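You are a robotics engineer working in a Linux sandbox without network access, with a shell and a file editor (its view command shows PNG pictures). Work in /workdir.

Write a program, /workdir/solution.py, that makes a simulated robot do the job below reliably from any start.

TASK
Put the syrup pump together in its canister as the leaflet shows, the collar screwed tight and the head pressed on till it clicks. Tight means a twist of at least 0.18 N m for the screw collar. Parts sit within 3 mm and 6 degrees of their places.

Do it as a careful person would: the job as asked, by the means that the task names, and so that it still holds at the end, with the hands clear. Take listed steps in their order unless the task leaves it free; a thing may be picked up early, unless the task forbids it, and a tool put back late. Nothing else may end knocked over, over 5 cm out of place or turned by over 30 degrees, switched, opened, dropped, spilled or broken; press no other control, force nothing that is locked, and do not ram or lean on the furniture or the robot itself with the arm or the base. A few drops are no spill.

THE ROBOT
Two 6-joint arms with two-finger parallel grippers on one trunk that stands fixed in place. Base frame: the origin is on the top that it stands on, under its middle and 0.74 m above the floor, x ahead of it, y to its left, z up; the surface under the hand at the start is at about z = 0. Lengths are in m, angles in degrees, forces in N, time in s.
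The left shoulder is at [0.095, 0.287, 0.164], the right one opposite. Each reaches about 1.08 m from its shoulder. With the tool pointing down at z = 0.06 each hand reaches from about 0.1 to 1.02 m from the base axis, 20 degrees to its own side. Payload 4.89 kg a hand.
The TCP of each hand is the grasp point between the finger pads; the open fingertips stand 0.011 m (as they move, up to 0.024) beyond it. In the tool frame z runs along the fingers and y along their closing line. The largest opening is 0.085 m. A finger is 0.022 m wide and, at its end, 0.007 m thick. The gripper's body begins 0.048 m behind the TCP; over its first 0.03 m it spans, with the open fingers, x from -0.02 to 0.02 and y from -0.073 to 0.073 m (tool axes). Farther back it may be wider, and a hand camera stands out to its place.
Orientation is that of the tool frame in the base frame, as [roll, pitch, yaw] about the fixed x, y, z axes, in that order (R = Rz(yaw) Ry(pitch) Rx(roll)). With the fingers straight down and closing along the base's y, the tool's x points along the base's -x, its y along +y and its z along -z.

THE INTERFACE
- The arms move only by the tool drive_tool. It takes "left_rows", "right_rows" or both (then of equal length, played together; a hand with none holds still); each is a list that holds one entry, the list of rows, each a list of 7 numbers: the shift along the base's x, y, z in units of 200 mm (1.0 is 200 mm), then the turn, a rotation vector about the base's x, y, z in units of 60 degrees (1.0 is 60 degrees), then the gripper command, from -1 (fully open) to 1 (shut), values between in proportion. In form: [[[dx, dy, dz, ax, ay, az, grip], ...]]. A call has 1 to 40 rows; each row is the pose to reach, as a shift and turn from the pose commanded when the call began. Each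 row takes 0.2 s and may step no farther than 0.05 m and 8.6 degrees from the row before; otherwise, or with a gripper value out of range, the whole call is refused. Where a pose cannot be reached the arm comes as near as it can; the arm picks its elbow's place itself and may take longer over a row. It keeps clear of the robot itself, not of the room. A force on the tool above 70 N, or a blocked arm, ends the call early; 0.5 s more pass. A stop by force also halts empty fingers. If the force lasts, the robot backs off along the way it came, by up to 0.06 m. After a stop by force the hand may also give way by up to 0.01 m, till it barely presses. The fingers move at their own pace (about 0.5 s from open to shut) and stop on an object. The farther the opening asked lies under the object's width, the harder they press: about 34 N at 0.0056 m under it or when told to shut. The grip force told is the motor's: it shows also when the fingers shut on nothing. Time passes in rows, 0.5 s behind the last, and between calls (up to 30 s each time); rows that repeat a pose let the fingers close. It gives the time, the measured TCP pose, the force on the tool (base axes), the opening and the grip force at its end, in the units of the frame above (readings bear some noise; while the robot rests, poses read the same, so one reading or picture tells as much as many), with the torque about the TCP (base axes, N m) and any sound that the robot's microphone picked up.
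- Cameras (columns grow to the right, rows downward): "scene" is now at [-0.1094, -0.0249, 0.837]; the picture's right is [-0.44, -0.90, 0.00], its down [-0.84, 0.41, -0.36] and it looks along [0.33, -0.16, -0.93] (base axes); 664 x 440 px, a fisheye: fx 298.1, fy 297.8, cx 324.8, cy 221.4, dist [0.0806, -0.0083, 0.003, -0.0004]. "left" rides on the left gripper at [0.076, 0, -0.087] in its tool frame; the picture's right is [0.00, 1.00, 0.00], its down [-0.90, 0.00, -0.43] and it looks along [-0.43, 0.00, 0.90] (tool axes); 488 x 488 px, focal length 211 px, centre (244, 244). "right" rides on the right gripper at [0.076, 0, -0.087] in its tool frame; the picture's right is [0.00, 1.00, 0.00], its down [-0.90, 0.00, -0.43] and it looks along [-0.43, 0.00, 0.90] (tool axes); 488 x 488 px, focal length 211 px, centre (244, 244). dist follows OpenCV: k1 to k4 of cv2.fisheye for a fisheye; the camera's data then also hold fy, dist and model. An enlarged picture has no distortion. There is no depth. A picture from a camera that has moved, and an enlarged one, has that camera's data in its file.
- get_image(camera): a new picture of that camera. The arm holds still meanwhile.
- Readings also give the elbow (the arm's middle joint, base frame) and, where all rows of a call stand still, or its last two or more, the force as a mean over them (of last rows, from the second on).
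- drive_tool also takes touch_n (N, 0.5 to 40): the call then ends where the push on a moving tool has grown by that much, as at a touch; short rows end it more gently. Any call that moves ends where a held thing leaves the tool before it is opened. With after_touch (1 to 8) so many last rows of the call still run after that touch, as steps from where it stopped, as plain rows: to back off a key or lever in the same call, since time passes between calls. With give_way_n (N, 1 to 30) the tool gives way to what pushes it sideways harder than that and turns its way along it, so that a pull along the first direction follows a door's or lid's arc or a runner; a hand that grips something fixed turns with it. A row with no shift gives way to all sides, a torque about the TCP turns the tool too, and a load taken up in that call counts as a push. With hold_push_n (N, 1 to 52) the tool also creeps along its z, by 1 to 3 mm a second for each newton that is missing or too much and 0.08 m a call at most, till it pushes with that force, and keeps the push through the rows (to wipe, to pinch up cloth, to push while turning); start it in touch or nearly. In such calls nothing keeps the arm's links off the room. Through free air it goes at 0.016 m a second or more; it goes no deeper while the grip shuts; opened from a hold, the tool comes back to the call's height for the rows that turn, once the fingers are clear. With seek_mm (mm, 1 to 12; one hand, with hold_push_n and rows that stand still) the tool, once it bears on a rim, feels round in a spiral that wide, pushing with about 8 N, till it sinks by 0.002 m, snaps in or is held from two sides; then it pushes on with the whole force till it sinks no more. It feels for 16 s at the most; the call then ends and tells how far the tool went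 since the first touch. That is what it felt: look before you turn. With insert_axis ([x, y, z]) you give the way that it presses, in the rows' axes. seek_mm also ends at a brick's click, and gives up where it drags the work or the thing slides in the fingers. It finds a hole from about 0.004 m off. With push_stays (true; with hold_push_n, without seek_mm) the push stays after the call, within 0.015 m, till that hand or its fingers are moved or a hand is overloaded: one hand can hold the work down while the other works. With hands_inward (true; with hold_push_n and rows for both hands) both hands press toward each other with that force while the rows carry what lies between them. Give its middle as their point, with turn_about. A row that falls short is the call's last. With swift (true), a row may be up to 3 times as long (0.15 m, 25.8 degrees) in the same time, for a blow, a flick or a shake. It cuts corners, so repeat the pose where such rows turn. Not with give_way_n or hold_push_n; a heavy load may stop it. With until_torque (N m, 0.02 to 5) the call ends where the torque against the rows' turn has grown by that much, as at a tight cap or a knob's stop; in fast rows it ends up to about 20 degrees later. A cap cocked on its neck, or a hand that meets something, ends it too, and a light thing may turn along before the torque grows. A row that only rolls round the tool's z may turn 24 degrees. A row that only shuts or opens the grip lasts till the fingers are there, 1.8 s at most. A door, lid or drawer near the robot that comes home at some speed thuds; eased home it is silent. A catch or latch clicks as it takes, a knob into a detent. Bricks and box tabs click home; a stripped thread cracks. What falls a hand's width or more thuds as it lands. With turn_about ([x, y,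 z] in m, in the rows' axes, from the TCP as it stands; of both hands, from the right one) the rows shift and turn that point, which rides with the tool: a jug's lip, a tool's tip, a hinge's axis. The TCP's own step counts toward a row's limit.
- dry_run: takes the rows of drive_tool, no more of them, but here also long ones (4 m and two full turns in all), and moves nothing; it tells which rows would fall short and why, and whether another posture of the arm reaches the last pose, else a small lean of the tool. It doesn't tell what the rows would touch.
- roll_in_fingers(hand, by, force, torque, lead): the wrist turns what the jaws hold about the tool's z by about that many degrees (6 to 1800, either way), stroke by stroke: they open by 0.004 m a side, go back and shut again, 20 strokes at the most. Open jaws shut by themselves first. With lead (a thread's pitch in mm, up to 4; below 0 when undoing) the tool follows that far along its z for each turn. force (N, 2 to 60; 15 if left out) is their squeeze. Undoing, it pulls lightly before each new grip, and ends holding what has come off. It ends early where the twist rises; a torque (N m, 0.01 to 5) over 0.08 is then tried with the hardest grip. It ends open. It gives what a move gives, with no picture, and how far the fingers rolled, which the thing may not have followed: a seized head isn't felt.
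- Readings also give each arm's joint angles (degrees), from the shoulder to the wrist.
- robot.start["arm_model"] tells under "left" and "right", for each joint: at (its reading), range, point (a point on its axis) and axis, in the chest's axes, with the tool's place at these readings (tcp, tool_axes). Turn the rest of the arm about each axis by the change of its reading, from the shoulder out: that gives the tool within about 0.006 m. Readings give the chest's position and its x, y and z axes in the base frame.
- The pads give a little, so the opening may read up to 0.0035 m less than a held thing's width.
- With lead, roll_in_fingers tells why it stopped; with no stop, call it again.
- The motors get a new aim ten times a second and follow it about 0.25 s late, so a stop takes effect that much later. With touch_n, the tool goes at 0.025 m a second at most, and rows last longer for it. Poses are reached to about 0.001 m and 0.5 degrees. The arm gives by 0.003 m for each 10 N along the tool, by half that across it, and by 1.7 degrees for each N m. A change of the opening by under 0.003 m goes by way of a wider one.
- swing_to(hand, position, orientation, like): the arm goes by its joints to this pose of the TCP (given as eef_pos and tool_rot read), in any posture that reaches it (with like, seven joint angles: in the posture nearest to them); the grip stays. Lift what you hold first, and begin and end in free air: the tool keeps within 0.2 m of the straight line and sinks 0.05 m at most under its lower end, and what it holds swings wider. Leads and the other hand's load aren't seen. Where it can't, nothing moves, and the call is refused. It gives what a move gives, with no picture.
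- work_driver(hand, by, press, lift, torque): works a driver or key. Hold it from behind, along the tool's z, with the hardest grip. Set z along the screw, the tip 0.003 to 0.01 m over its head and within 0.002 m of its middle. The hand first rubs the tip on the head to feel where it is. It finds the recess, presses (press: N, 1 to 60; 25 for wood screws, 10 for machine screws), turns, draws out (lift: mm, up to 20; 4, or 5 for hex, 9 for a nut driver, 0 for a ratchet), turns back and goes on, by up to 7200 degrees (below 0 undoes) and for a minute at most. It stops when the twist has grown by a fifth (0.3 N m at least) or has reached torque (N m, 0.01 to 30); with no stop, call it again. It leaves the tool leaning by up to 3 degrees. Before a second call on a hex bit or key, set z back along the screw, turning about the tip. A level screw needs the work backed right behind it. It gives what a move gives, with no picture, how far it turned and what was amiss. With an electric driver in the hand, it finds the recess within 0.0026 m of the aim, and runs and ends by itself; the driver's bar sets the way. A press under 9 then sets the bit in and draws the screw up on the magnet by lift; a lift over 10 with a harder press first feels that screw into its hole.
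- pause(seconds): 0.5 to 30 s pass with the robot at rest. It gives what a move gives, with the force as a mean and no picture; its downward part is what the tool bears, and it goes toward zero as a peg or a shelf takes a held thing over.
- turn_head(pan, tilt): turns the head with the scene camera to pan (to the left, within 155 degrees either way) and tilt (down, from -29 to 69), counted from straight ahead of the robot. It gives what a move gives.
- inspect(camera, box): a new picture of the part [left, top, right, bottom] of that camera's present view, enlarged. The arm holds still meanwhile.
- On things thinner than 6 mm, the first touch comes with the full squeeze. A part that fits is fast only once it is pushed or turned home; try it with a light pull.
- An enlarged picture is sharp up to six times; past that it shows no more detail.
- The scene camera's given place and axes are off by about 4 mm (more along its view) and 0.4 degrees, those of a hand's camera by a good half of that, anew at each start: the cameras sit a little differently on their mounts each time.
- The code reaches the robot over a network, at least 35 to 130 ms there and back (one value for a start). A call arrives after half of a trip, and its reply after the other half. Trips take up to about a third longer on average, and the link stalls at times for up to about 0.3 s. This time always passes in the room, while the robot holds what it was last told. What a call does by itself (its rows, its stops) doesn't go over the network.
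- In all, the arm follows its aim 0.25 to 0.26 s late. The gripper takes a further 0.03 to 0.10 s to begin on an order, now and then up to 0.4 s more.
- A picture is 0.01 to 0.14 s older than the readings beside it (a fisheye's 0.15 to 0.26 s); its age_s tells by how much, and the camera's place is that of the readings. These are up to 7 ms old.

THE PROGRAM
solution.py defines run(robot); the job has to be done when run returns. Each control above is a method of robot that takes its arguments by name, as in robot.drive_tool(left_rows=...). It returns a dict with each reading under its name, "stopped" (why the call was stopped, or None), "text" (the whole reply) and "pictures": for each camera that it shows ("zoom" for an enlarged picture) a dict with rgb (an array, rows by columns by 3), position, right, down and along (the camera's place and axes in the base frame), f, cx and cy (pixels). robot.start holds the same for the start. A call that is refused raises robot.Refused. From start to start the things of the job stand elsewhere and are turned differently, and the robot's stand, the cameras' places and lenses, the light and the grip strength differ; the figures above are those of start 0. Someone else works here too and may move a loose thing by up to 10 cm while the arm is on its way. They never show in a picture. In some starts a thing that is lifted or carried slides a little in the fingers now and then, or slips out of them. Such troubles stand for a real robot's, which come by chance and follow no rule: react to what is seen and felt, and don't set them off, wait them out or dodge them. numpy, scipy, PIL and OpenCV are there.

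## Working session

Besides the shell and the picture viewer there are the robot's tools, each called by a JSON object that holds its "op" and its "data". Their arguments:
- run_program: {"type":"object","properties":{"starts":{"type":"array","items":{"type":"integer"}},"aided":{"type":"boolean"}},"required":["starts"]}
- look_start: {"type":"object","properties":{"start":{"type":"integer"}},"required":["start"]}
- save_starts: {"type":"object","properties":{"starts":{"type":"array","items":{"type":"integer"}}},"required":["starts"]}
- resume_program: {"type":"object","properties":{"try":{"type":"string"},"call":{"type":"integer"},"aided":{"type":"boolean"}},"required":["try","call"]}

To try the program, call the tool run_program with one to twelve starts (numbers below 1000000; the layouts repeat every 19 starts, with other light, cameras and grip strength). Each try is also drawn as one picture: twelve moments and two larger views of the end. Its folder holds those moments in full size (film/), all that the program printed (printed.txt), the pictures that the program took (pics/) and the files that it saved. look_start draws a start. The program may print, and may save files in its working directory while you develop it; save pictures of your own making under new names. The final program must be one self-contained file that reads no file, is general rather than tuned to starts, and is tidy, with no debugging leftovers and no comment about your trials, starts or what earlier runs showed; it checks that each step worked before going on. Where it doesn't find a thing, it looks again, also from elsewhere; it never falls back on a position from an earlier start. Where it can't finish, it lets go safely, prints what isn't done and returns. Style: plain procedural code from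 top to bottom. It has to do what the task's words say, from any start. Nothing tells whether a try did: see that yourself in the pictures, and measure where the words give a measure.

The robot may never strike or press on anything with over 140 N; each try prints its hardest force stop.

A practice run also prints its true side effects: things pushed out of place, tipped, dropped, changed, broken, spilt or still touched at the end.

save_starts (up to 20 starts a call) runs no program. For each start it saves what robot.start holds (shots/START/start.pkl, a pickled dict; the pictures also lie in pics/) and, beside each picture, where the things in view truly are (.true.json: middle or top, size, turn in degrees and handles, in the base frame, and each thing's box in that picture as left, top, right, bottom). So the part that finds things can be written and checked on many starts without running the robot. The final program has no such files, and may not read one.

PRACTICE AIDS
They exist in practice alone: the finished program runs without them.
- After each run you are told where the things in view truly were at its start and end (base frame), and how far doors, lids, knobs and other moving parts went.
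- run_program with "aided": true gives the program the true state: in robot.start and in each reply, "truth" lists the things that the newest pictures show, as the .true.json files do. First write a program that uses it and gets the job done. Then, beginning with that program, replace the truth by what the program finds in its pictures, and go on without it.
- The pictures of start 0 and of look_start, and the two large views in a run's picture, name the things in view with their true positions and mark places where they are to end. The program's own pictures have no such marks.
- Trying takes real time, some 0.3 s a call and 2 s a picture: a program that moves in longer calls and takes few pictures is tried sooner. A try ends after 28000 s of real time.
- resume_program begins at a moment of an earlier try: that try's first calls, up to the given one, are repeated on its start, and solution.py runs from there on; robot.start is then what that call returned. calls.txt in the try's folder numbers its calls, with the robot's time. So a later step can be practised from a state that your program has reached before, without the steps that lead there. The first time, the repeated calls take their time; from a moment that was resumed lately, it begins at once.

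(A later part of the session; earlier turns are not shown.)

```bash
cd /workdir; cat src/h_find.py src/i_survey.py
```

```text
# ---------------------------------------------------------------- finding things in pictures

MATERIAL = {"leaflet": "white", "canister": "white", "tube board": "green", "pin board": "green", "head": "orange",
            "plunger": "blue", "ring": "yellow", "barrel": "white", "collar": "black", "spring": "wire", "ball": "mirror"}
RESTING_TILTS = {"barrel": (85, 180), "spring": (0, 90), "plunger": (0, 95), "collar": (0, 90, 180), "ring": (0, 90),
                 "head": (0, 75, 180, -75)}


def ramp(values, none, full):
    return np.clip((values - none) / (full - none), 0, 1)


def square(reach):
    return np.ones((2 * max(round(reach), 1) + 1,) * 2, np.uint8)


def material_map(rgb, mm, material):
    """How much each pixel looks like the material, from 0 to 1; mm is a millimetre in pixels."""
    logs = np.log(blurred(rgb, 0.8) + 12)
    r, g, b = np.moveaxis(logs, 2, 0)
    red, yellow = r - g, g - b
    if material == "blue":
        return ramp(b - r, 0.25, 0.45)
    if material == "orange":
        return ramp(red - 0.4 * yellow, 0.13, 0.22)
    if material == "yellow":
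        return ramp(yellow - 1.3 * red, 0.1, 0.25) * ramp(yellow, 0.22, 0.35)
    green = ramp(yellow - 1.3 * red, 0.07, 0.13) * ramp(red, 0.04, 0) * ramp(b - r, 0.35, 0.25)
    if material == "green":
        return green
    grey = ramp(abs(r - b), 0.3, 0.17) * (1 - green)
    if material in ("white", "black"):
        return grey * ramp(g - np.median(g[::4, ::4]), *((0, 0.25) if material == "white" else (-0.1, -0.6)))
    contrast = cv2.morphologyEx(logs, cv2.MORPH_GRADIENT, square(1.3 * mm)).max(-1)
    shine = grey * ramp(g - cv2.blur(g, square(15 * mm).shape), -0.05, 0.15)
    if material == "wire":
        return cv2.morphologyEx(ramp(contrast, 0.15, 0.45) * shine, cv2.MORPH_CLOSE, square(3.5 * mm))
    distance = np.hypot(*(np.indices(square(11 * mm).shape) - len(square(11 * mm)) // 2)) / mm
    disc, around = distance < 5.5, (distance > 7.5) & (distance < 11)
    patch = cv2.filter2D(ramp(contrast, 0.1, 0.3) * (1 - 0.7 * green), -1, disc / disc.sum() - around / around.sum())
    return np.maximum(patch, 0) * ramp(cv2.filter2D(shine, -1, disc / disc.sum()), 0.05, 0.25)


def likeness(view, name, points):
    """How much the picture looks like a thing's material at these points."""
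    material = MATERIAL[name]
    if material not in view:
        view[material] = cv2.convertScaleAbs(material_map(view["rgb"], view["pixels per mm"], material), alpha=255)
    return sample(view[material], project(view, points)) / 255


@lru_cache(maxsize=None)
def probes(name):
    """Points spread over the part of a thing that shows its colour."""
    if name in BOXES:
        middle, x, y, z, half = BOXES[name][0]
        return np.array([middle + i * half[0] * x + j * half[1] * y + half[2] * z
                         for i in np.linspace(-0.95, 0.95, 6) for j in np.linspace(-0.95, 0.95, 6)])
    points = []
    for rod in lathe((11, 12, 78, 78, 0), (113, 124, 63, 35, 0)) if name == "canister" else RODS[name]:
        u, v = across(unit(rod[3:6] - rod[:3]))
        count = int(np.linalg.norm(rod[3:6] - rod[:3]) / 0.003 + rod[6] / 0.002)
        for k, share in enumerate(np.linspace(0.05, 0.95, count)):
            radius = 0.82 * (rod[6] + share * (rod[7] - rod[6]))
            points.append(rod[:3] + share * (rod[3:6] - rod[:3]) + radius * (np.cos(2.4 * k) * u + np.sin(2.4 * k) * v))
    return np.array(points)


def size_of(name):
    return np.linalg.norm(probes(name) - probes(name).mean(0), axis=1).mean()


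def colour_share(name, place, places, views, others):
    """For places near this one, how much of the thing would have its colour in the pictures."""
    total, count = np.zeros(len(places)), 0.2 * len(probes(name))
    for view in views:
        points = probes(name)[shows(view, apply(place, probes(name)), others)]
        if len(points):
            total += likeness(view, name, apply(places, points)).sum(1)
            count += len(points)
    return total / count


def edge_maps(view, shrink):
    """For eight directions, how near each pixel of the shrunk picture is to an edge that runs that way."""
    key = ("directions", shrink)
    if key not in view:
        image = cv2.resize(blurred(view["rgb"], 0.75), None, fx=1 / shrink, fy=1 / shrink, interpolation=cv2.INTER_AREA)
        doubled = -sum((right + 1j * down) ** 2 for down, right in map(np.gradient, edge_colours(image)))
        strength, angle = ramp(np.sqrt(np.abs(doubled)), 1.5 * shrink ** 0.4, 6 * shrink ** 0.4), np.angle(doubled)
        maps = [(255 * strength * ramp(np.cos(angle - k * np.pi / 4), 0.6, 0.92)).astype(np.uint8) for k in range(8)]
        view[key] = np.dstack([cv2.GaussianBlur(cv2.dilate(one, np.ones((3, 3))), (0, 0), 1.3) for one in maps])
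    return view[key]


def edge_share(name, place, places, views, others, slack):
    """For places near this one, how much of the thing's outline would lie within the slack of an edge."""
    total, count = np.zeros(len(places)), 10
    for view in views:
        points, tangents = outline(name, place, view["eye"][:3, 3], size_of(name) / 6)
        shown = shows(view, points, others)
        if shown.sum() > 3:
            points, tangents = points[shown], tangents[shown]
            shrink = 1.5 ** max(round(np.log(slack / pixel_size(view, points.mean(0)) / 3) / np.log(1.5)), 0)
            maps = edge_maps(view, shrink)
            right, down = (project(view, points + 0.001 * tangents) - project(view, points)).T
            pixels = (project(view, apply(places @ np.linalg.inv(place), points)) + 0.5) / shrink
            columns, rows = np.moveaxis(np.clip(pixels, 0, [maps.shape[1] - 1, maps.shape[0] - 1]).astype(int), 2, 0)
            total += maps[rows, columns, np.round(np.arctan2(down, right) * 8 / np.pi).astype(int) % 8].sum(1) / 255
            count += len(points)
    return total / count


def best_of(name, place, places, views, others, slack):
    worth = edge_share(name, place, places, views, others, slack) * (0.2 + colour_share(name, place, places, views, others))
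    return worth.max(), places[worth.argmax()]


def home_in(name, guess, views, others, freedom, axes=np.eye(3)):
    """The place that suits the pictures best within the freedom round a guess, and how sure that is."""
    random, place = np.random.default_rng(0), guess
    slack = max(max(freedom[:3]) / 2, 0.002)
    for narrowing in (1, 0.6, 0.3):
        steps = random.normal(0, narrowing * np.array(freedom), (800, 6)) * np.linspace(0, 1, 800)[:, None] ** 0.2
        steps = steps @ np.kron(np.eye(2), axes).T
        if name != "head" and name not in BOXES:
            steps[:, 3:] -= np.outer(steps[:, 3:] @ place[:3, 2], place[:3, 2])
        places = moved(place, steps * [1, 1, 1, *np.radians([1, 1, 1])], apply(place, probes(name).mean(0)))
        place = best_of(name, place, places, views, others, slack * narrowing ** 0.5)[1]
    place, agreed = fit(name, place, views, others, np.geomspace(slack, 0.001, 5), freedom, axes)
    return place, agreed * (0.2 + colour_share(name, place, place[None], views, others)[0])


def colour_at(name, grid, views, others):
    """How much each point of a grid has the thing's colour in the pictures that show it."""
    rods, boxes = others
    values = np.array([likeness(view, name, grid) for view in views])
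    likely, shown = values.max(0) > 0.3, np.zeros(values.shape, bool)
    likely[likely] = box_distance(grid[likely], boxes) > (0.03 if name in BOXES else 0.003)
    others = (rods + [0, 0, 0, 0, 0, 0, 0.003, 0.003, -1], boxes)
    for k, view in enumerate(views):
        shown[k][likely] = np.concatenate([shows(view, part, others, 0.004) for part in np.array_split(grid[likely], 9)])
    return (values * shown).sum(0) / (shown.sum(0) + 0.7)


def floor_grid(xs, ys, others):
    """A grid of points that lie on the table or on a board."""
    grid = np.stack(np.meshgrid(xs, ys, BOARD_TOP / 2), -1)[:, :, 0]
    plates = others[1][others[1][:, 0, 2] < BOARD_TOP]
    grid[..., 2] = TABLE + BOARD_TOP * (box_distance(grid.reshape(-1, 3), plates) < 0.003).reshape(grid.shape[:2])
    return grid


def colour_spots(name, views, others, low, high):
    """The spots between two corners of the table where the thing's colour gathers, the best first."""
    size = size_of(name)
    heights = {"canister": [0.118], "leaflet": [0.133], "plunger": [0.013, 0.042]}.get(name, [0.012, 0.027])
    step = np.clip(size / 5, 0.003, 0.01)
    grid = np.stack(np.meshgrid(np.arange(low[0], high[0], step), np.arange(low[1], high[1], step), heights), -1)
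    worth = colour_at(name, grid, views, others) ** 2
    if name not in BOXES:
        worth = cv2.morphologyEx(worth, cv2.MORPH_TOPHAT, square(1.3 * RODS[name][:, 6].max() / step + 0.5))
    worth, spots = np.atleast_3d(cv2.GaussianBlur(worth, (0, 0), 0.4 * size / step)), []
    least = max(0.002, 0.2 * worth.max())
    while len(spots) < 6 and worth.max() > least:
        spots.append(grid[np.unravel_index(worth.argmax(), worth.shape)])
        worth[np.linalg.norm((grid - spots[-1])[..., :2], axis=-1) < 1.2 * size + 0.005] = 0
    return spots


def resting_guesses(name, spot, views, others):
    """For each way that the thing can rest, its best places round a spot, as (worth, place)."""
    slack = np.clip(size_of(name) / 12, 0.002, 0.008)
    steps = np.arange(-0.7 * size_of(name) - 0.003, 0.7 * size_of(name) + 0.003, 1.3 * slack)
    middles = floor_grid(spot[0] + steps, spot[1] + steps, others).reshape(-1, 3)
    rims = np.zeros((1, 3)) if name in BOXES else load_rims(name)
    guesses = []
    for tilt in RESTING_TILTS.get(name, [0]):
        yaws = range(0, 360, 8) if tilt % 180 or name == "head" else range(-44, 45, 4) if name in BOXES else [0]
        rotations = turn(UP, np.array(yaws)) @ turn([1, 0, 0], tilt)
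        places = np.array([pose(r, middles - [*(r @ probes(name).mean(0))[:2], (rims @ r[2]).min()]) for r in rotations])
        shares = colour_share(name, places[0, len(middles) // 2], places.reshape(-1, 4, 4), views, others)
        shares = shares.reshape(places.shape[:2])
        found = [best_of(name, row[share.argmax()], row[share >= 0.7 * shares.max()], views, others, slack)
                 for row, share in zip(places, shares) if share.max() >= 0.8 * shares.max()]
        found.sort(key=lambda one: -one[0])
        unlike = [one for one in found if np.linalg.norm(rotation_between(one[1], found[0][1])) > 45]
        guesses += found[:1] + unlike[:1]
    if "board" in name:
        return [(guesses[0][0], guesses[0][1] @ pose(turn(UP, angle))) for angle in range(0, 360, 90)]
    return guesses


def freedom_of(name, place):
    """How far a thing at rest may be off a guessed place; what is flat or slim cannot lean as it stands."""
    if name not in RESTING_TILTS:
        return [0.01, 0.01, 0.001, 0.01, 0.01, 3 if name in BOXES else 0.01]
    stands = name in ("spring", "plunger") and abs(place[2, 2]) > 0.95
    return [0.004, 0.004, 0.001, 0.1, 0.1, 0.1] if stands else [0.004] * 3 + [8] * 3


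def search(name, views, others, low, high):
    """The best place for the thing between two corners of the table, and how sure that is."""
    spots = colour_spots(name, views, others, low, high)
    guesses = sorted((one for spot in spots for one in resting_guesses(name, spot, views, others)), key=lambda one: -one[0])
    found = [home_in(name, place, views, others, freedom_of(name, place))
             for worth, place in guesses[:5] if worth > 0.6 * guesses[0][0]]
    return max(found, key=lambda one: one[1], default=(None, 0.0))


def search_ball(views, others, low, high, tee):
    """The ball mirrors the room, so it shows as a small round patch of strong contrasts with hardly a rim."""
    step = 0.002 if high[0] - low[0] > 0.1 else 0.0005
    grid = floor_grid(np.arange(low[0], high[0], step), np.arange(low[1], high[1], step), others)
    grid[np.linalg.norm((grid - tee)[..., :2], axis=-1) < 0.01, 2] = tee[2]
    worth = colour_at("ball", grid + 1.3 * BALL_RADIUS * UP, views, others)
    best = np.unravel_index(worth.argmax(), worth.shape)
    return pose(position=grid[best]), worth[best]


# ---------------------------------------------------------------- looking round

TABLE_CORNERS = np.array([[0.05, -0.7], [0.72, 0.7]])
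# Spots (x, y, yaw) for pictures of the whole table; the second round looks from the other side.
OVERVIEWS = ({"left": [(0.5, 0.1, 0), (0.35, 0.32, 0)], "right": [(0.35, -0.1, 0), (0.5, -0.36, 0)]},
             {"left": [(0.28, 0.08, 120), (0.4, 0.5, 120)], "right": [(0.28, -0.12, -120), (0.4, -0.5, -120)]})
SURE = 0.27


def park(cell, hand):
    if not np.allclose(tool_pose(cell, hand), PARKED[hand], atol=0.02):
        travel(cell, hand, PARKED[hand])


def rise(cell, hand, level=None):
    """Lift a hand straight up till it is above the level, or above the pump, with all that it holds."""
    now, at_hand = tool_pose(cell, hand), hand_and_load(cell, hand)
    lowest = (apply(now, at_hand[:, :3])[:, 2] - at_hand[:, 3]).min()
    goal = None
    for lift in np.arange(0.02, (level or pump_top(cell)[1][2]) + 0.04 - lowest, 0.02):
        if arm_gap(cell, hand, joints_for(hand, shifted(now, lift * UP)), at_hand, other_arm(cell, hand)) < 0.003:
            break
        goal = shifted(now, lift * UP)
    if goal is not None:
        glide(cell, hand, goal)


def draw_back(cell, hand):
    """Bring a hand up and straight toward the robot, away from whatever stands at the back of the table."""
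    rise(cell, hand, 0.28)
    x, _, z = PARKED[hand][:3, 3]
    glide(cell, hand, pose(POINT_DOWN, [x, tool_pose(cell, hand)[1, 3], z]))


def set_place(cell, name, place):
    """Note where a thing is; the parts that are built in go with the canister."""
    cell.places[name] = shifted(place, (TABLE - place[2, 3]) * UP) if name == "canister" or "board" in name else place
    if name == "canister":
        cell.places.update({part: seat_of(cell, part) for part in cell.built})
    if name == "leaflet":
        cell.far = place[0, 3] + 0.08


def find_between(cell, name, views, corners):
    if name != "ball":
        return search(name, views, all_but(cell, name), *corners)
    tee = apply(cell.places["tube board"], TEE) if "tube board" in cell.places else np.full(3, np.inf)
    return search_ball(views, all_but(cell, name), *corners, tee)


def find_at(cell, name, views, place):
    if name != "ball":
        return home_in(name, place, views, all_but(cell, name), freedom_of(name, place))
    return find_between(cell, name, views, place[:2, 3] + [[-0.008], [0.008]])


def survey(cell, names, needed):
    """Find the things in pictures of the whole table, looking again from elsewhere while one is missing."""
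    views = []
    for spots in OVERVIEWS:
        for hand in SIDE:
            park(cell, OTHER[hand])
            for x, y, yaw in spots[hand]:
                travel(cell, hand, pose(turn(UP, yaw) @ POINT_DOWN, [x, y, 0.42]))
                views.append(look_wide(cell, hand))
        names = [name for name in names if name not in cell.places or find_at(cell, name, views, cell.places[name])[1] < SURE]
        for name in names:
            if name != "canister":
                cell.places.pop(name, None)
        for name in list(names):
            place, sureness = find_between(cell, name, views, TABLE_CORNERS)
            if sureness > SURE:
                set_place(cell, name, place)
                names.remove(name)
        if not names:
            return
    if set(names) & set(needed):
        raise RuntimeError(f"not found: {', '.join(names)}")


def calibrate(cell, hand):
    """Measure how a hand's camera sits on its mount, by looking at the canister from several sides."""
    park(cell, OTHER[hand])
    middle, poses, views = middle_of("canister", cell.places["canister"]), [], []
    for lean in (45, 45, 10, 45, 10):
        def unlike(goal):
            return all(np.linalg.norm(rotation_between(goal, one)) > 70 and
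                       angle_between(goal[:3, 2], one[:3, 2]) > lean - 10 for one in poses)

        if go_to_see(cell, hand, middle + 0.02 * UP, [0.32, 0.36], [lean, lean - 10], ["canister"], unlike):
            poses.append(tool_pose(cell, hand))
            views.append(look(cell, hand, middle, 0.2))
    if len(views) < 3:
        raise RuntimeError(f"the {hand} hand cannot look round the canister")
    error, canister, agreements = fit_mount(cell.places["canister"], views)
    if min(agreements) < 0.3:
        raise RuntimeError("the canister is not where it was")
    cell.mount_error[hand] = error
    set_place(cell, "canister", canister)


def picture_of(cell, hand, name, place):
    points = apply(place, load_rims(name))
    middle = (points.min(0) + points.max(0)) / 2
    return look(cell, hand, middle, 2 * np.linalg.norm(points - middle, axis=1).max() + 0.045)


def close_views(cell, hand, name, place, leans, but):
    """Close pictures of a thing from two sides."""
    points, sights, views = load_spheres(name, place)[:, :3] + 0.003 * UP, [], []
    for _ in range(2):
        if go_to_see(cell, hand, points, [0.26, 0.31, 0.37], leans, but,
                     lambda goal: all(angle_between(goal[:3, 2], sight) > 1.5 * leans[0] for sight in sights)):
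            sights.append(tool_pose(cell, hand)[:3, 2])
            views.append(picture_of(cell, hand, name, place))
    if not views:
        raise RuntimeError(f"the {hand} hand finds no place to look at the {name} from")
    return views


def locate(cell, hand, name):
    """Measure a loose part's place from close by; gives the pictures."""
    guess = cell.places[name]
    views = close_views(cell, hand, name, guess, [20, 30, 10, 40], [name])
    corners = middle_of(name, guess)[:2] + [[-0.045], [0.045]]
    place, sureness = max(find_at(cell, name, views, guess), find_between(cell, name, views, corners), key=lambda one: one[1])
    if sureness < 0.8 * SURE:
        del cell.places[name]
        raise RuntimeError(f"the {name} is not where it was")
    cell.places[name] = place
    return views


def check_canister(cell, *hands):
    """Make sure that the canister has not been moved, as far as these hands' cameras see it; gives their pictures."""
    before, others = cell.places["canister"], all_but(cell, "canister")
    views = [picture_of(cell, hand, "canister", before) for hand in hands]
    if sum(shows(view, apply(before, probes("canister")), others).mean() for view in views) > 0.4:
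        place, agreed = fit("canister", before, views, others, [0.004, 0.002, 0.001, 0.001], freedom_of("canister", before))
        if agreed < 0.3 or np.linalg.norm(place[:3, 3] - before[:3, 3]) > 0.007:
            raise RuntimeError("the canister is not where it was")
        set_place(cell, "canister", place)
    return views


def stripe_votes(cell, view):
    """For each degree round the canister: 1 where the label's orange stripe shows, -1 where it doesn't, else 0."""
    outward = turn(UP, np.arange(360))[:, :, 0]
    rings = cell.places["canister"][:3, 3] + 0.0552 * outward + np.array([0.078, 0.085, 0.092])[:, None, None] * UP
    logs = np.log(sample(view["rgb"], project(view, rings)) + 12)
    below, stripe, above = logs[..., 0] - logs[..., 1]
    facing = angle_between(outward[:, :2], (view["eye"][:3, 3] - rings[1])[:, :2]) < 75
    seen = facing & shows(view, rings[1], all_but(cell, "canister"))
    return seen * (2 * ramp(stripe - np.maximum(below, above), 0.05, 0.3) - 1)


def find_label(cell):
    """Go round the canister till its whole label shows, and turn its x axis there."""
    bearing = np.degrees(np.arctan2(cell.places["canister"][1, 0], cell.places["canister"][0, 0]))
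    for _ in range(7):
        outward = turn(UP, bearing)[:, 0]
        point = cell.places["canister"][:3, 3] + 0.058 * outward + 0.085 * UP
        for hand in sorted(SIDE, key=lambda one: (one in cell.held, -SIDE[one] * outward[1])):
            park(cell, OTHER[hand])
            if go_to_see(cell, hand, point, [0.28, 0.34], [45, 35, 25], (), lambda goal: angle_between(-goal[:2, 2], outward[:2]) < 15):
                break
        else:
            bearing += 50
            continue
        votes = stripe_votes(cell, *check_canister(cell, hand))
        covered = sum(np.roll(votes, shift) for shift in range(-36, 37))
        if covered.max() > 64:
            set_place(cell, "canister", pose(turn(UP, covered.argmax()), cell.places["canister"][:3, 3]))
            return
        bearing = covered.argmax() if covered.max() > 6 else bearing + 130
    raise RuntimeError("the canister's label was not found")


def ring_brightness(view, middle, inner, outer):
    """The picture's brightness on level circles round a point, from the inner radius to the outer one."""
    points = middle + np.linspace(inner, outer, 17)[:, None, None] * turn(UP, np.arange(0, 360, 5))[:, :, 0]
    return sample(view["rgb"], project(view, points)).mean(-1) + 5


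def in_barrel(cell, hand, name):
    """Look straight down the barrel: the ball brightens its dark bottom, and the spring's last coil glitters."""
    mouth = pump_top(cell)[1]
    if not go_to_see(cell, hand, mouth, [0.15, 0.18], [0], cell.built):
        raise RuntimeError(f"the {hand} hand cannot look into the barrel")
    check_canister(cell, hand)
    view = look(cell, hand, mouth, 0.04)
    floor, coil = apply(seat_of(cell, "spring"), np.outer([0, height_of("spring")], UP))
    if name == "ball":
        return np.median(ring_brightness(view, floor, 0.001, 0.004)) > 1.9 * np.median(ring_brightness(view, floor, 0.009, 0.0115))
    rings = ring_brightness(view, coil, 0.0075, 0.0115)
    return np.median((np.maximum.accumulate(rings) / rings).max(0)) > 1.7


def look_at_pump(cell, hand, name):
    """Where a part sits in or on the pump, or None."""
    park(cell, OTHER[hand])
    seat = seat_of(cell, name)
    if name in ("ball", "spring"):
        return seat if in_barrel(cell, hand, name) else None
    views = close_views(cell, hand, name, shifted(seat, 0.01 * UP), [50, 40, 60], [name, *cell.built])
    check_canister(cell, hand)
    found = [home_in(name, shifted(seat, lift * UP), views, all_but(cell, name), [0.002, 0.002, 0.004, 3, 3, 3]) for lift in (0, 0.012)]
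    place, sureness = max(found, key=lambda one: one[1])
    return place if sureness > 0.8 * SURE else None
```

```bash
cd /workdir; cat src/j_grip.py
```

```text
# ---------------------------------------------------------------- gripping

# Where a part may be held, the best first: (a round piece's axis, the place along it, the width there,
# how far the fingertips reach past the axis).
AXIS, SPOUT = np.eye(4), pose(turn([0, 1, 0], 92.7), 0.021 * UP)
HOLDS = {"barrel": [(AXIS, 0.098, 0.029, 0.01), (AXIS, 0.066, 0.029, 0.008), (AXIS, 0.125, 0.029, 0.004), (AXIS, 0.026, 0.01, 0.004)],
         "ball": [(AXIS, 0.007, 0.014, 0.0032)],
         "spring": [(AXIS, 0.034, 0.02, 0.006)],
         "plunger": [(AXIS, 0.06, 0.012, 0.004), (AXIS, 0.04, 0.012, 0.005), (AXIS, 0.007, 0.022, 0.006)],
         "collar": [(AXIS, 0.01, 0.0535, 0.005)],
         "ring": [(AXIS, 0.007, 0.025, 0.004)],
         "head": [(AXIS, 0.02, 0.0355, 0.008), (AXIS, 0.005, 0.022, 0.005), (SPOUT, 0.045, 0.0086, 0.004)]}
# How far a part's foot has to be under the pump's top for the pump to guide it.
GUIDED = {"barrel": 0.06, "ball": -0.004, "spring": 0.012, "plunger": 0.012, "collar": 0.04, "ring": 0.02, "head": 0.01}
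SPARE, STANDOFF, HOVER = 0.012, 0.04, 0.03


@lru_cache(maxsize=None)
def grips_of(name):
    """The ways to hold a part, each with the tool's pose in the part's frame."""
    grips = []
    for rank, (axis, along, width, depth) in enumerate(HOLDS[name]):
        spheres, hold = hand_spheres(width), axis @ pose(position=along * UP)
        for tilt in range(-165, 181, 15):
            rotations = turn(UP, np.arange(0, 360, 10)) @ turn([0, 1, 0], tilt) @ POINT_DOWN
            for tool in hold @ backed(pose(rotations), fingertip(width) - depth):
                if (rod_distance(apply(tool, spheres[:, :3]), RODS[name]) - spheres[:, 3]).min() > -0.001:
                    grips.append(SimpleNamespace(tool=tool, hold=hold, width=width, tilt=tilt, cost=2 * rank + abs(tilt) / 30))
    return grips


def release_height(cell, name, in_hand, width):
    """How low the part's foot can be brought before the hand would meet the pump."""
    spheres = np.vstack([hand_spheres(width), hand_spheres(width + SPARE)])
    centres = apply(np.linalg.inv(in_hand), spheres[:, :3])
    rods = np.vstack([placed_rods(pose(position=SEAT[part] * UP), RODS[part]) for part in cell.built])
    for height in np.arange(rods[:, 5].max() + 0.01, SEAT[name] - 0.004, -0.001):
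        if (rod_distance(centres + height * UP, rods) - spheres[:, 3]).min() < 0.0025:
            break
    return height + cell.places["canister"][2, 3]


def plan_insertion(cell, hand, name, in_hand, width):
    """The tool's poses at hovering, letting go and drawing back, for the part's best turn on the pump; or None."""
    low, top = release_height(cell, name, in_hand, width), pump_top(cell)[1]
    pads = apply(np.linalg.inv(in_hand), (fingertip(width) - 0.006) * UP)
    if low > top[2] - GUIDED[name] or np.hypot(*pads[:2]) > 0.02:
        return None
    at_hand, other, choices = hand_spheres(width + SPARE), parked_arm(OTHER[hand]), []
    for yaw in [0] if name == "head" else range(0, 360, 15):
        rotation = cell.places["canister"][:3, :3] @ turn(UP, yaw)
        hover, lowest = pose(rotation, [top + HOVER * UP, [*top[:2], low]]) @ np.linalg.inv(in_hand)
        way = np.array([hover, lowest, backed(lowest, STANDOFF), backed(hover, STANDOFF)])
        joints = joints_for(hand, way)
        gap = arm_gap(cell, hand, joints, at_hand, other)
        if gap > 0.015 and np.ptp(joints, axis=0).max() < 60:
            gap = min(gap, room_gap(cell, carried_spheres(way, at_hand), [name, *cell.built]).min())
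            margin = min((joints - JOINT_LOW).min(), (JOINT_HIGH - joints).min())
            if gap > 0.015:
                choices.append((1000 * min(gap, 0.05) + min(margin, 30) - abs(joints[0, 5]) / 30, way))
    return max(choices, key=lambda one: one[0], default=(0, None))[1]


def same_places(name, place):
    """The spring and the ring are the same either way up."""
    flipped = place @ pose(turn([1, 0, 0], 180), height_of(name) * UP)
    return [place, flipped] if name in ("spring", "ring") else [place]


def held_as(name, grip, in_hand):
    """A part's pose in the hand once the pads have centred it; the ball's axis is taken along the fingers."""
    hold = in_hand @ grip.hold
    rotation = POINT_DOWN if name == "ball" else turn_onto(hold[:3, 2], hold[:3, 2] * [1, 0, 1]) @ hold[:3, :3]
    return pose(rotation, hold[:3, 3] * [1, 0, 1]) @ np.linalg.inv(grip.hold)


def plan_pick(cell, name, hands):
    """The best (hand, place, grip) to pick a part up; grips that allow no insertion come last."""
    choices = []
    for place in same_places(name, cell.places[name]):
        for grip in grips_of(name):
            tool = place @ grip.tool
            lean = angle_between(tool[:3, 2], -UP)
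            if lean > 50 or abs(tool[2, 1]) > 0.45:
                continue
            way = np.vstack([backed(tool, np.linspace(0, STANDOFF, 5)), shifted(tool, np.outer([0.015, 0.03, 0.06], UP))])
            shutting = carried_spheres(way[:1], hand_spheres(grip.width))
            gap = min(room_gap(cell, carried_spheres(way, hand_spheres(grip.width + SPARE)), [name]).min(),
                      room_gap(cell, shutting, [name]).min() + 0.002)
            if gap > 0:
                cost = grip.cost + lean / 40 + 10 * abs(tool[2, 1]) + 0.012 / (gap + 0.001)
                cost += 3 * sum(np.allclose(tool, missed, atol=[0.3, 0.3, 0.2, 0.015]) for missed in cell.missed_grips)
                for hand in hands:
                    joints = joints_for(hand, way)
                    if np.ptp(joints, axis=0).max() < 45:
                        margin = min((joints - JOINT_LOW).min(), (JOINT_HIGH - joints).min())
                        choices.append((cost + 10 / (margin + 1) - 3 * SIDE[hand] * tool[1, 3], hand, place, grip, joints))
    reserves, fits, parked = {}, {}, {hand: parked_arm(OTHER[hand]) for hand in hands}
    for _, hand, place, grip, joints in sorted(choices, key=lambda one: one[0]):
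        gap = arm_gap(cell, hand, joints[[0, 4, -1]], hand_spheres(grip.width + SPARE), parked[hand])
        if gap > 0.003:
            kind = (hand, grip.cost, grip.tilt, id(grip) if name == "head" else 0)
            if kind not in fits:
                fits[kind] = plan_insertion(cell, hand, name, held_as(name, grip, np.linalg.inv(grip.tool)), grip.width) is not None
            if fits[kind] and gap > 0.02:
                return hand, place, grip
            reserves.setdefault((fits[kind], round(min(gap, 0.02) / 0.005)), (hand, place, grip))
    if not reserves:
        raise RuntimeError(f"there is no room to grip the {name}")
    return reserves[max(reserves)]


def take_hold(cell, hand, name, place, grip):
    """Approach a part, make sure that it is still there and shut the fingers on it."""
    goal = place @ grip.tool
    set_opening(cell, hand, grip.width + SPARE)
    travel(cell, hand, backed(goal, STANDOFF))
    view = picture_of(cell, hand, name, place)
    seen, sureness = find_at(cell, name, [view], place)
    sight = unit(middle_of(name, place) - view["eye"][:3, 3])
    if sureness < 0.5 * SURE or np.linalg.norm(np.cross(middle_of(name, seen) - middle_of(name, place), sight)) > 0.005:
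        raise RuntimeError(f"the {name} is not where it was")
    settle(cell, hand, backed(goal, STANDOFF), within=0.0007)
    if glide(cell, hand, goal, 0.003, touch_n=5)["stopped"] and np.linalg.norm((tool_pose(cell, hand) - goal)[:3, 3]) > 0.003:
        glide(cell, hand, backed(goal, STANDOFF))
        raise RuntimeError(f"the fingers met something on their way to the {name}")
    settle(cell, hand, goal)
    width = set_opening(cell, hand, 0)
    if not -0.004 < width - grip.width < 0.0025:
        set_opening(cell, hand, max(width, grip.width) + SPARE)
        glide(cell, hand, backed(goal, STANDOFF))
        raise RuntimeError(f"the fingers missed the {name}")
    cell.held[hand], cell.held_width[hand] = (name, held_as(name, grip, np.linalg.inv(tool_pose(cell, hand)) @ place)), width
    cell.places.pop(name, None)
    cell.handled.add(name)


def let_go(cell, hand):
    """Open the fingers a little and draw them back; gives the place where the part was left."""
    place = tool_pose(cell, hand) @ cell.held.pop(hand)[1]
    set_opening(cell, hand, cell.held_width[hand] + SPARE + 0.004)
    glide(cell, hand, backed(tool_pose(cell, hand), STANDOFF), 0.008)
    return place


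def pick_up(cell, name):
    if name not in cell.places:
        raise RuntimeError(f"the {name} was not found")
    hand = plan_pick(cell, name, SIDE)[0]
    park(cell, OTHER[hand])
    locate(cell, hand, name)
    check_canister(cell, hand)
    _, place, grip = plan_pick(cell, name, [hand])
    cell.missed_grips.append(place @ grip.tool)
    take_hold(cell, hand, name, place, grip)
    cell.missed_grips.pop()
    glide(cell, hand, shifted(tool_pose(cell, hand), 0.03 * UP), 0.008)
    rise(cell, hand)


def watch_load(cell, hand, points, way):
    """Bring the other hand's camera to see the points, out of this hand's way and as near its closing line as may be."""
    closing = tool_pose(cell, hand)[:3, 1]
    swept = np.vstack([body_spheres(hand, joints, hand_spheres(FULL_OPENING)) for joints in joints_for(hand, way)])
    for least, most in ((0.65, 0.9), (0.4, 0.65), (0, 0.4)):
        if go_to_see(cell, OTHER[hand], points, [0.26, 0.32, 0.38], [60, 70, 50, 40], cell.built,
                     lambda goal: least <= abs(goal[:3, 2] @ closing) < most, swept):
            return


def measure_load(cell, hand):
    """See with both cameras how the part lies in the fingers; it may have slid."""
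    name, in_hand = cell.held[hand]
    if name == "ball":
        return
    tool, others = tool_pose(cell, hand), all_but(cell, name)
    views = [picture_of(cell, camera, name, tool @ in_hand) for camera in SIDE]
    play = 3 if name == "head" else 0.5
    guesses = [tool @ in_hand] + [home_in(name, tool @ in_hand, views, others, [slide, 0.0001, slide, play, tilt, play], tool[:3, :3])[0]
                                  for slide, tilt in ((0.003, 4), (0.008, 12))]
    (place, agreed), *slid = [fit(name, guess, views, others, [0.0015, 0.001], [0.001] * 3 + [0.3] * 3) for guess in guesses]
    if max(one[1] for one in slid) > agreed + 0.05:
        place = max(slid, key=lambda one: one[1])[0]
    cell.held[hand] = (name, np.linalg.inv(tool) @ place)


def plan_handover(cell, giver):
    """A pose of the giving hand in free air, and a grip of the other hand that allows the insertion; or None."""
    (name, in_hand), taker = cell.held[giver], OTHER[giver]
    lean, bearing, roll = [values.ravel() for values in np.meshgrid(range(30, 106, 15), range(0, 360, 20), range(0, 360, 30))]
    rotations = turn(UP, bearing) @ turn([0, 1, 0], lean) @ turn(UP, roll) @ POINT_DOWN
    offers = pose(rotations, [0.4, 0, 0.36] - rotations @ middle_of(name, in_hand))
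    giving, giving_hand = joints_for(giver, offers), hand_spheres(opening_now(cell, giver) + SPARE)
    choices = []
    for grip in grips_of(name):
        if abs(grip.tilt) <= 90:
            way = backed(in_hand @ grip.tool, np.linspace(0, STANDOFF, 3))
            gap = sphere_gap(np.vstack(carried_spheres(way, hand_spheres(grip.width + SPARE))), giving_hand)
            if gap > 0.003:
                choices.append((grip.cost + 0.012 / gap, grip))
    for _, grip in sorted(choices, key=lambda one: one[0]):
        taking, taking_hand = joints_for(taker, offers @ in_hand @ grip.tool), hand_spheres(grip.width + SPARE)
        joints = np.stack([giving, taking, joints_for(giver, backed(offers, 2 * STANDOFF)),
                           joints_for(taker, backed(offers @ in_hand @ grip.tool, STANDOFF))])
        margins = np.nan_to_num(np.minimum(joints - JOINT_LOW, JOINT_HIGH - joints).min((0, 2)))
        if margins.max() < 8 or plan_insertion(cell, taker, name, np.linalg.inv(grip.tool), grip.width) is None:
            continue
        for k in np.argsort(-margins)[:(margins > 8).sum()]:
            links = [np.concatenate(arm_chain(hand, one[k])[1], axis=1)[0] for hand, one in ((giver, giving), (taker, taking))]
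            if min(free_gap(cell, giver, joints[0::2, k], giving_hand, links[1]),
                   free_gap(cell, taker, joints[1::2, k], taking_hand, links[0])) > 0.025:
                return offers[k], grip
    return None


def hand_over(cell, giver):
    """Pass a part that is held the wrong way round to the other hand."""
    name, taker = cell.held[giver][0], OTHER[giver]
    plan = plan_handover(cell, giver)
    if plan is None:
        put_down(cell, giver)
        raise RuntimeError(f"the {name} could not be put in as it was held")
    offer, grip = plan
    park(cell, taker)
    travel(cell, giver, offer)
    watch_load(cell, giver, load_spheres(name, offer @ cell.held[giver][1])[:, :3], offer)
    measure_load(cell, giver)
    take_hold(cell, taker, name, tool_pose(cell, giver) @ cell.held[giver][1], grip)
    let_go(cell, giver)
    glide(cell, giver, backed(tool_pose(cell, giver), STANDOFF))
    park(cell, giver)


def put_down(cell, hand):
    """Set the held part down on the freest spot of the table."""
    name, in_hand = cell.held[hand]
    at_hand = hand_and_load(cell, hand)
    x, y, yaw = [values.ravel() for values in np.meshgrid(np.arange(0.2, 0.5, 0.03), np.arange(-0.1, 0.4, 0.03), [-90, 0, 90])]
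    reach = max(apply(in_hand, load_rims(name))[:, 2].max(), fingertip(opening_now(cell, hand)))
    spots = pose(turn(UP, yaw) @ POINT_DOWN, np.column_stack([x, SIDE[hand] * y, np.full(len(x), reach + TABLE)]))
    spheres, (rods, boxes) = carried_spheres(spots, at_hand), solids(cell.places)
    gaps = [(np.minimum(rod_distance(one[:, :3], rods), box_distance(one[:, :3], boxes)) - one[:, 3]).min() for one in spheres]
    park(cell, OTHER[hand])
    for spot in spots[np.argsort(gaps)[::-1]]:
        if arm_gap(cell, hand, joints_for(hand, backed(spot, np.array([0, STANDOFF]))), at_hand) > 0.02:
            travel(cell, hand, backed(spot, STANDOFF))
            glide(cell, hand, spot, 0.002, touch_n=3)
            cell.places[name] = let_go(cell, hand)
            rise(cell, hand)
            return
    raise RuntimeError(f"there is no room to put the {name} down")
```

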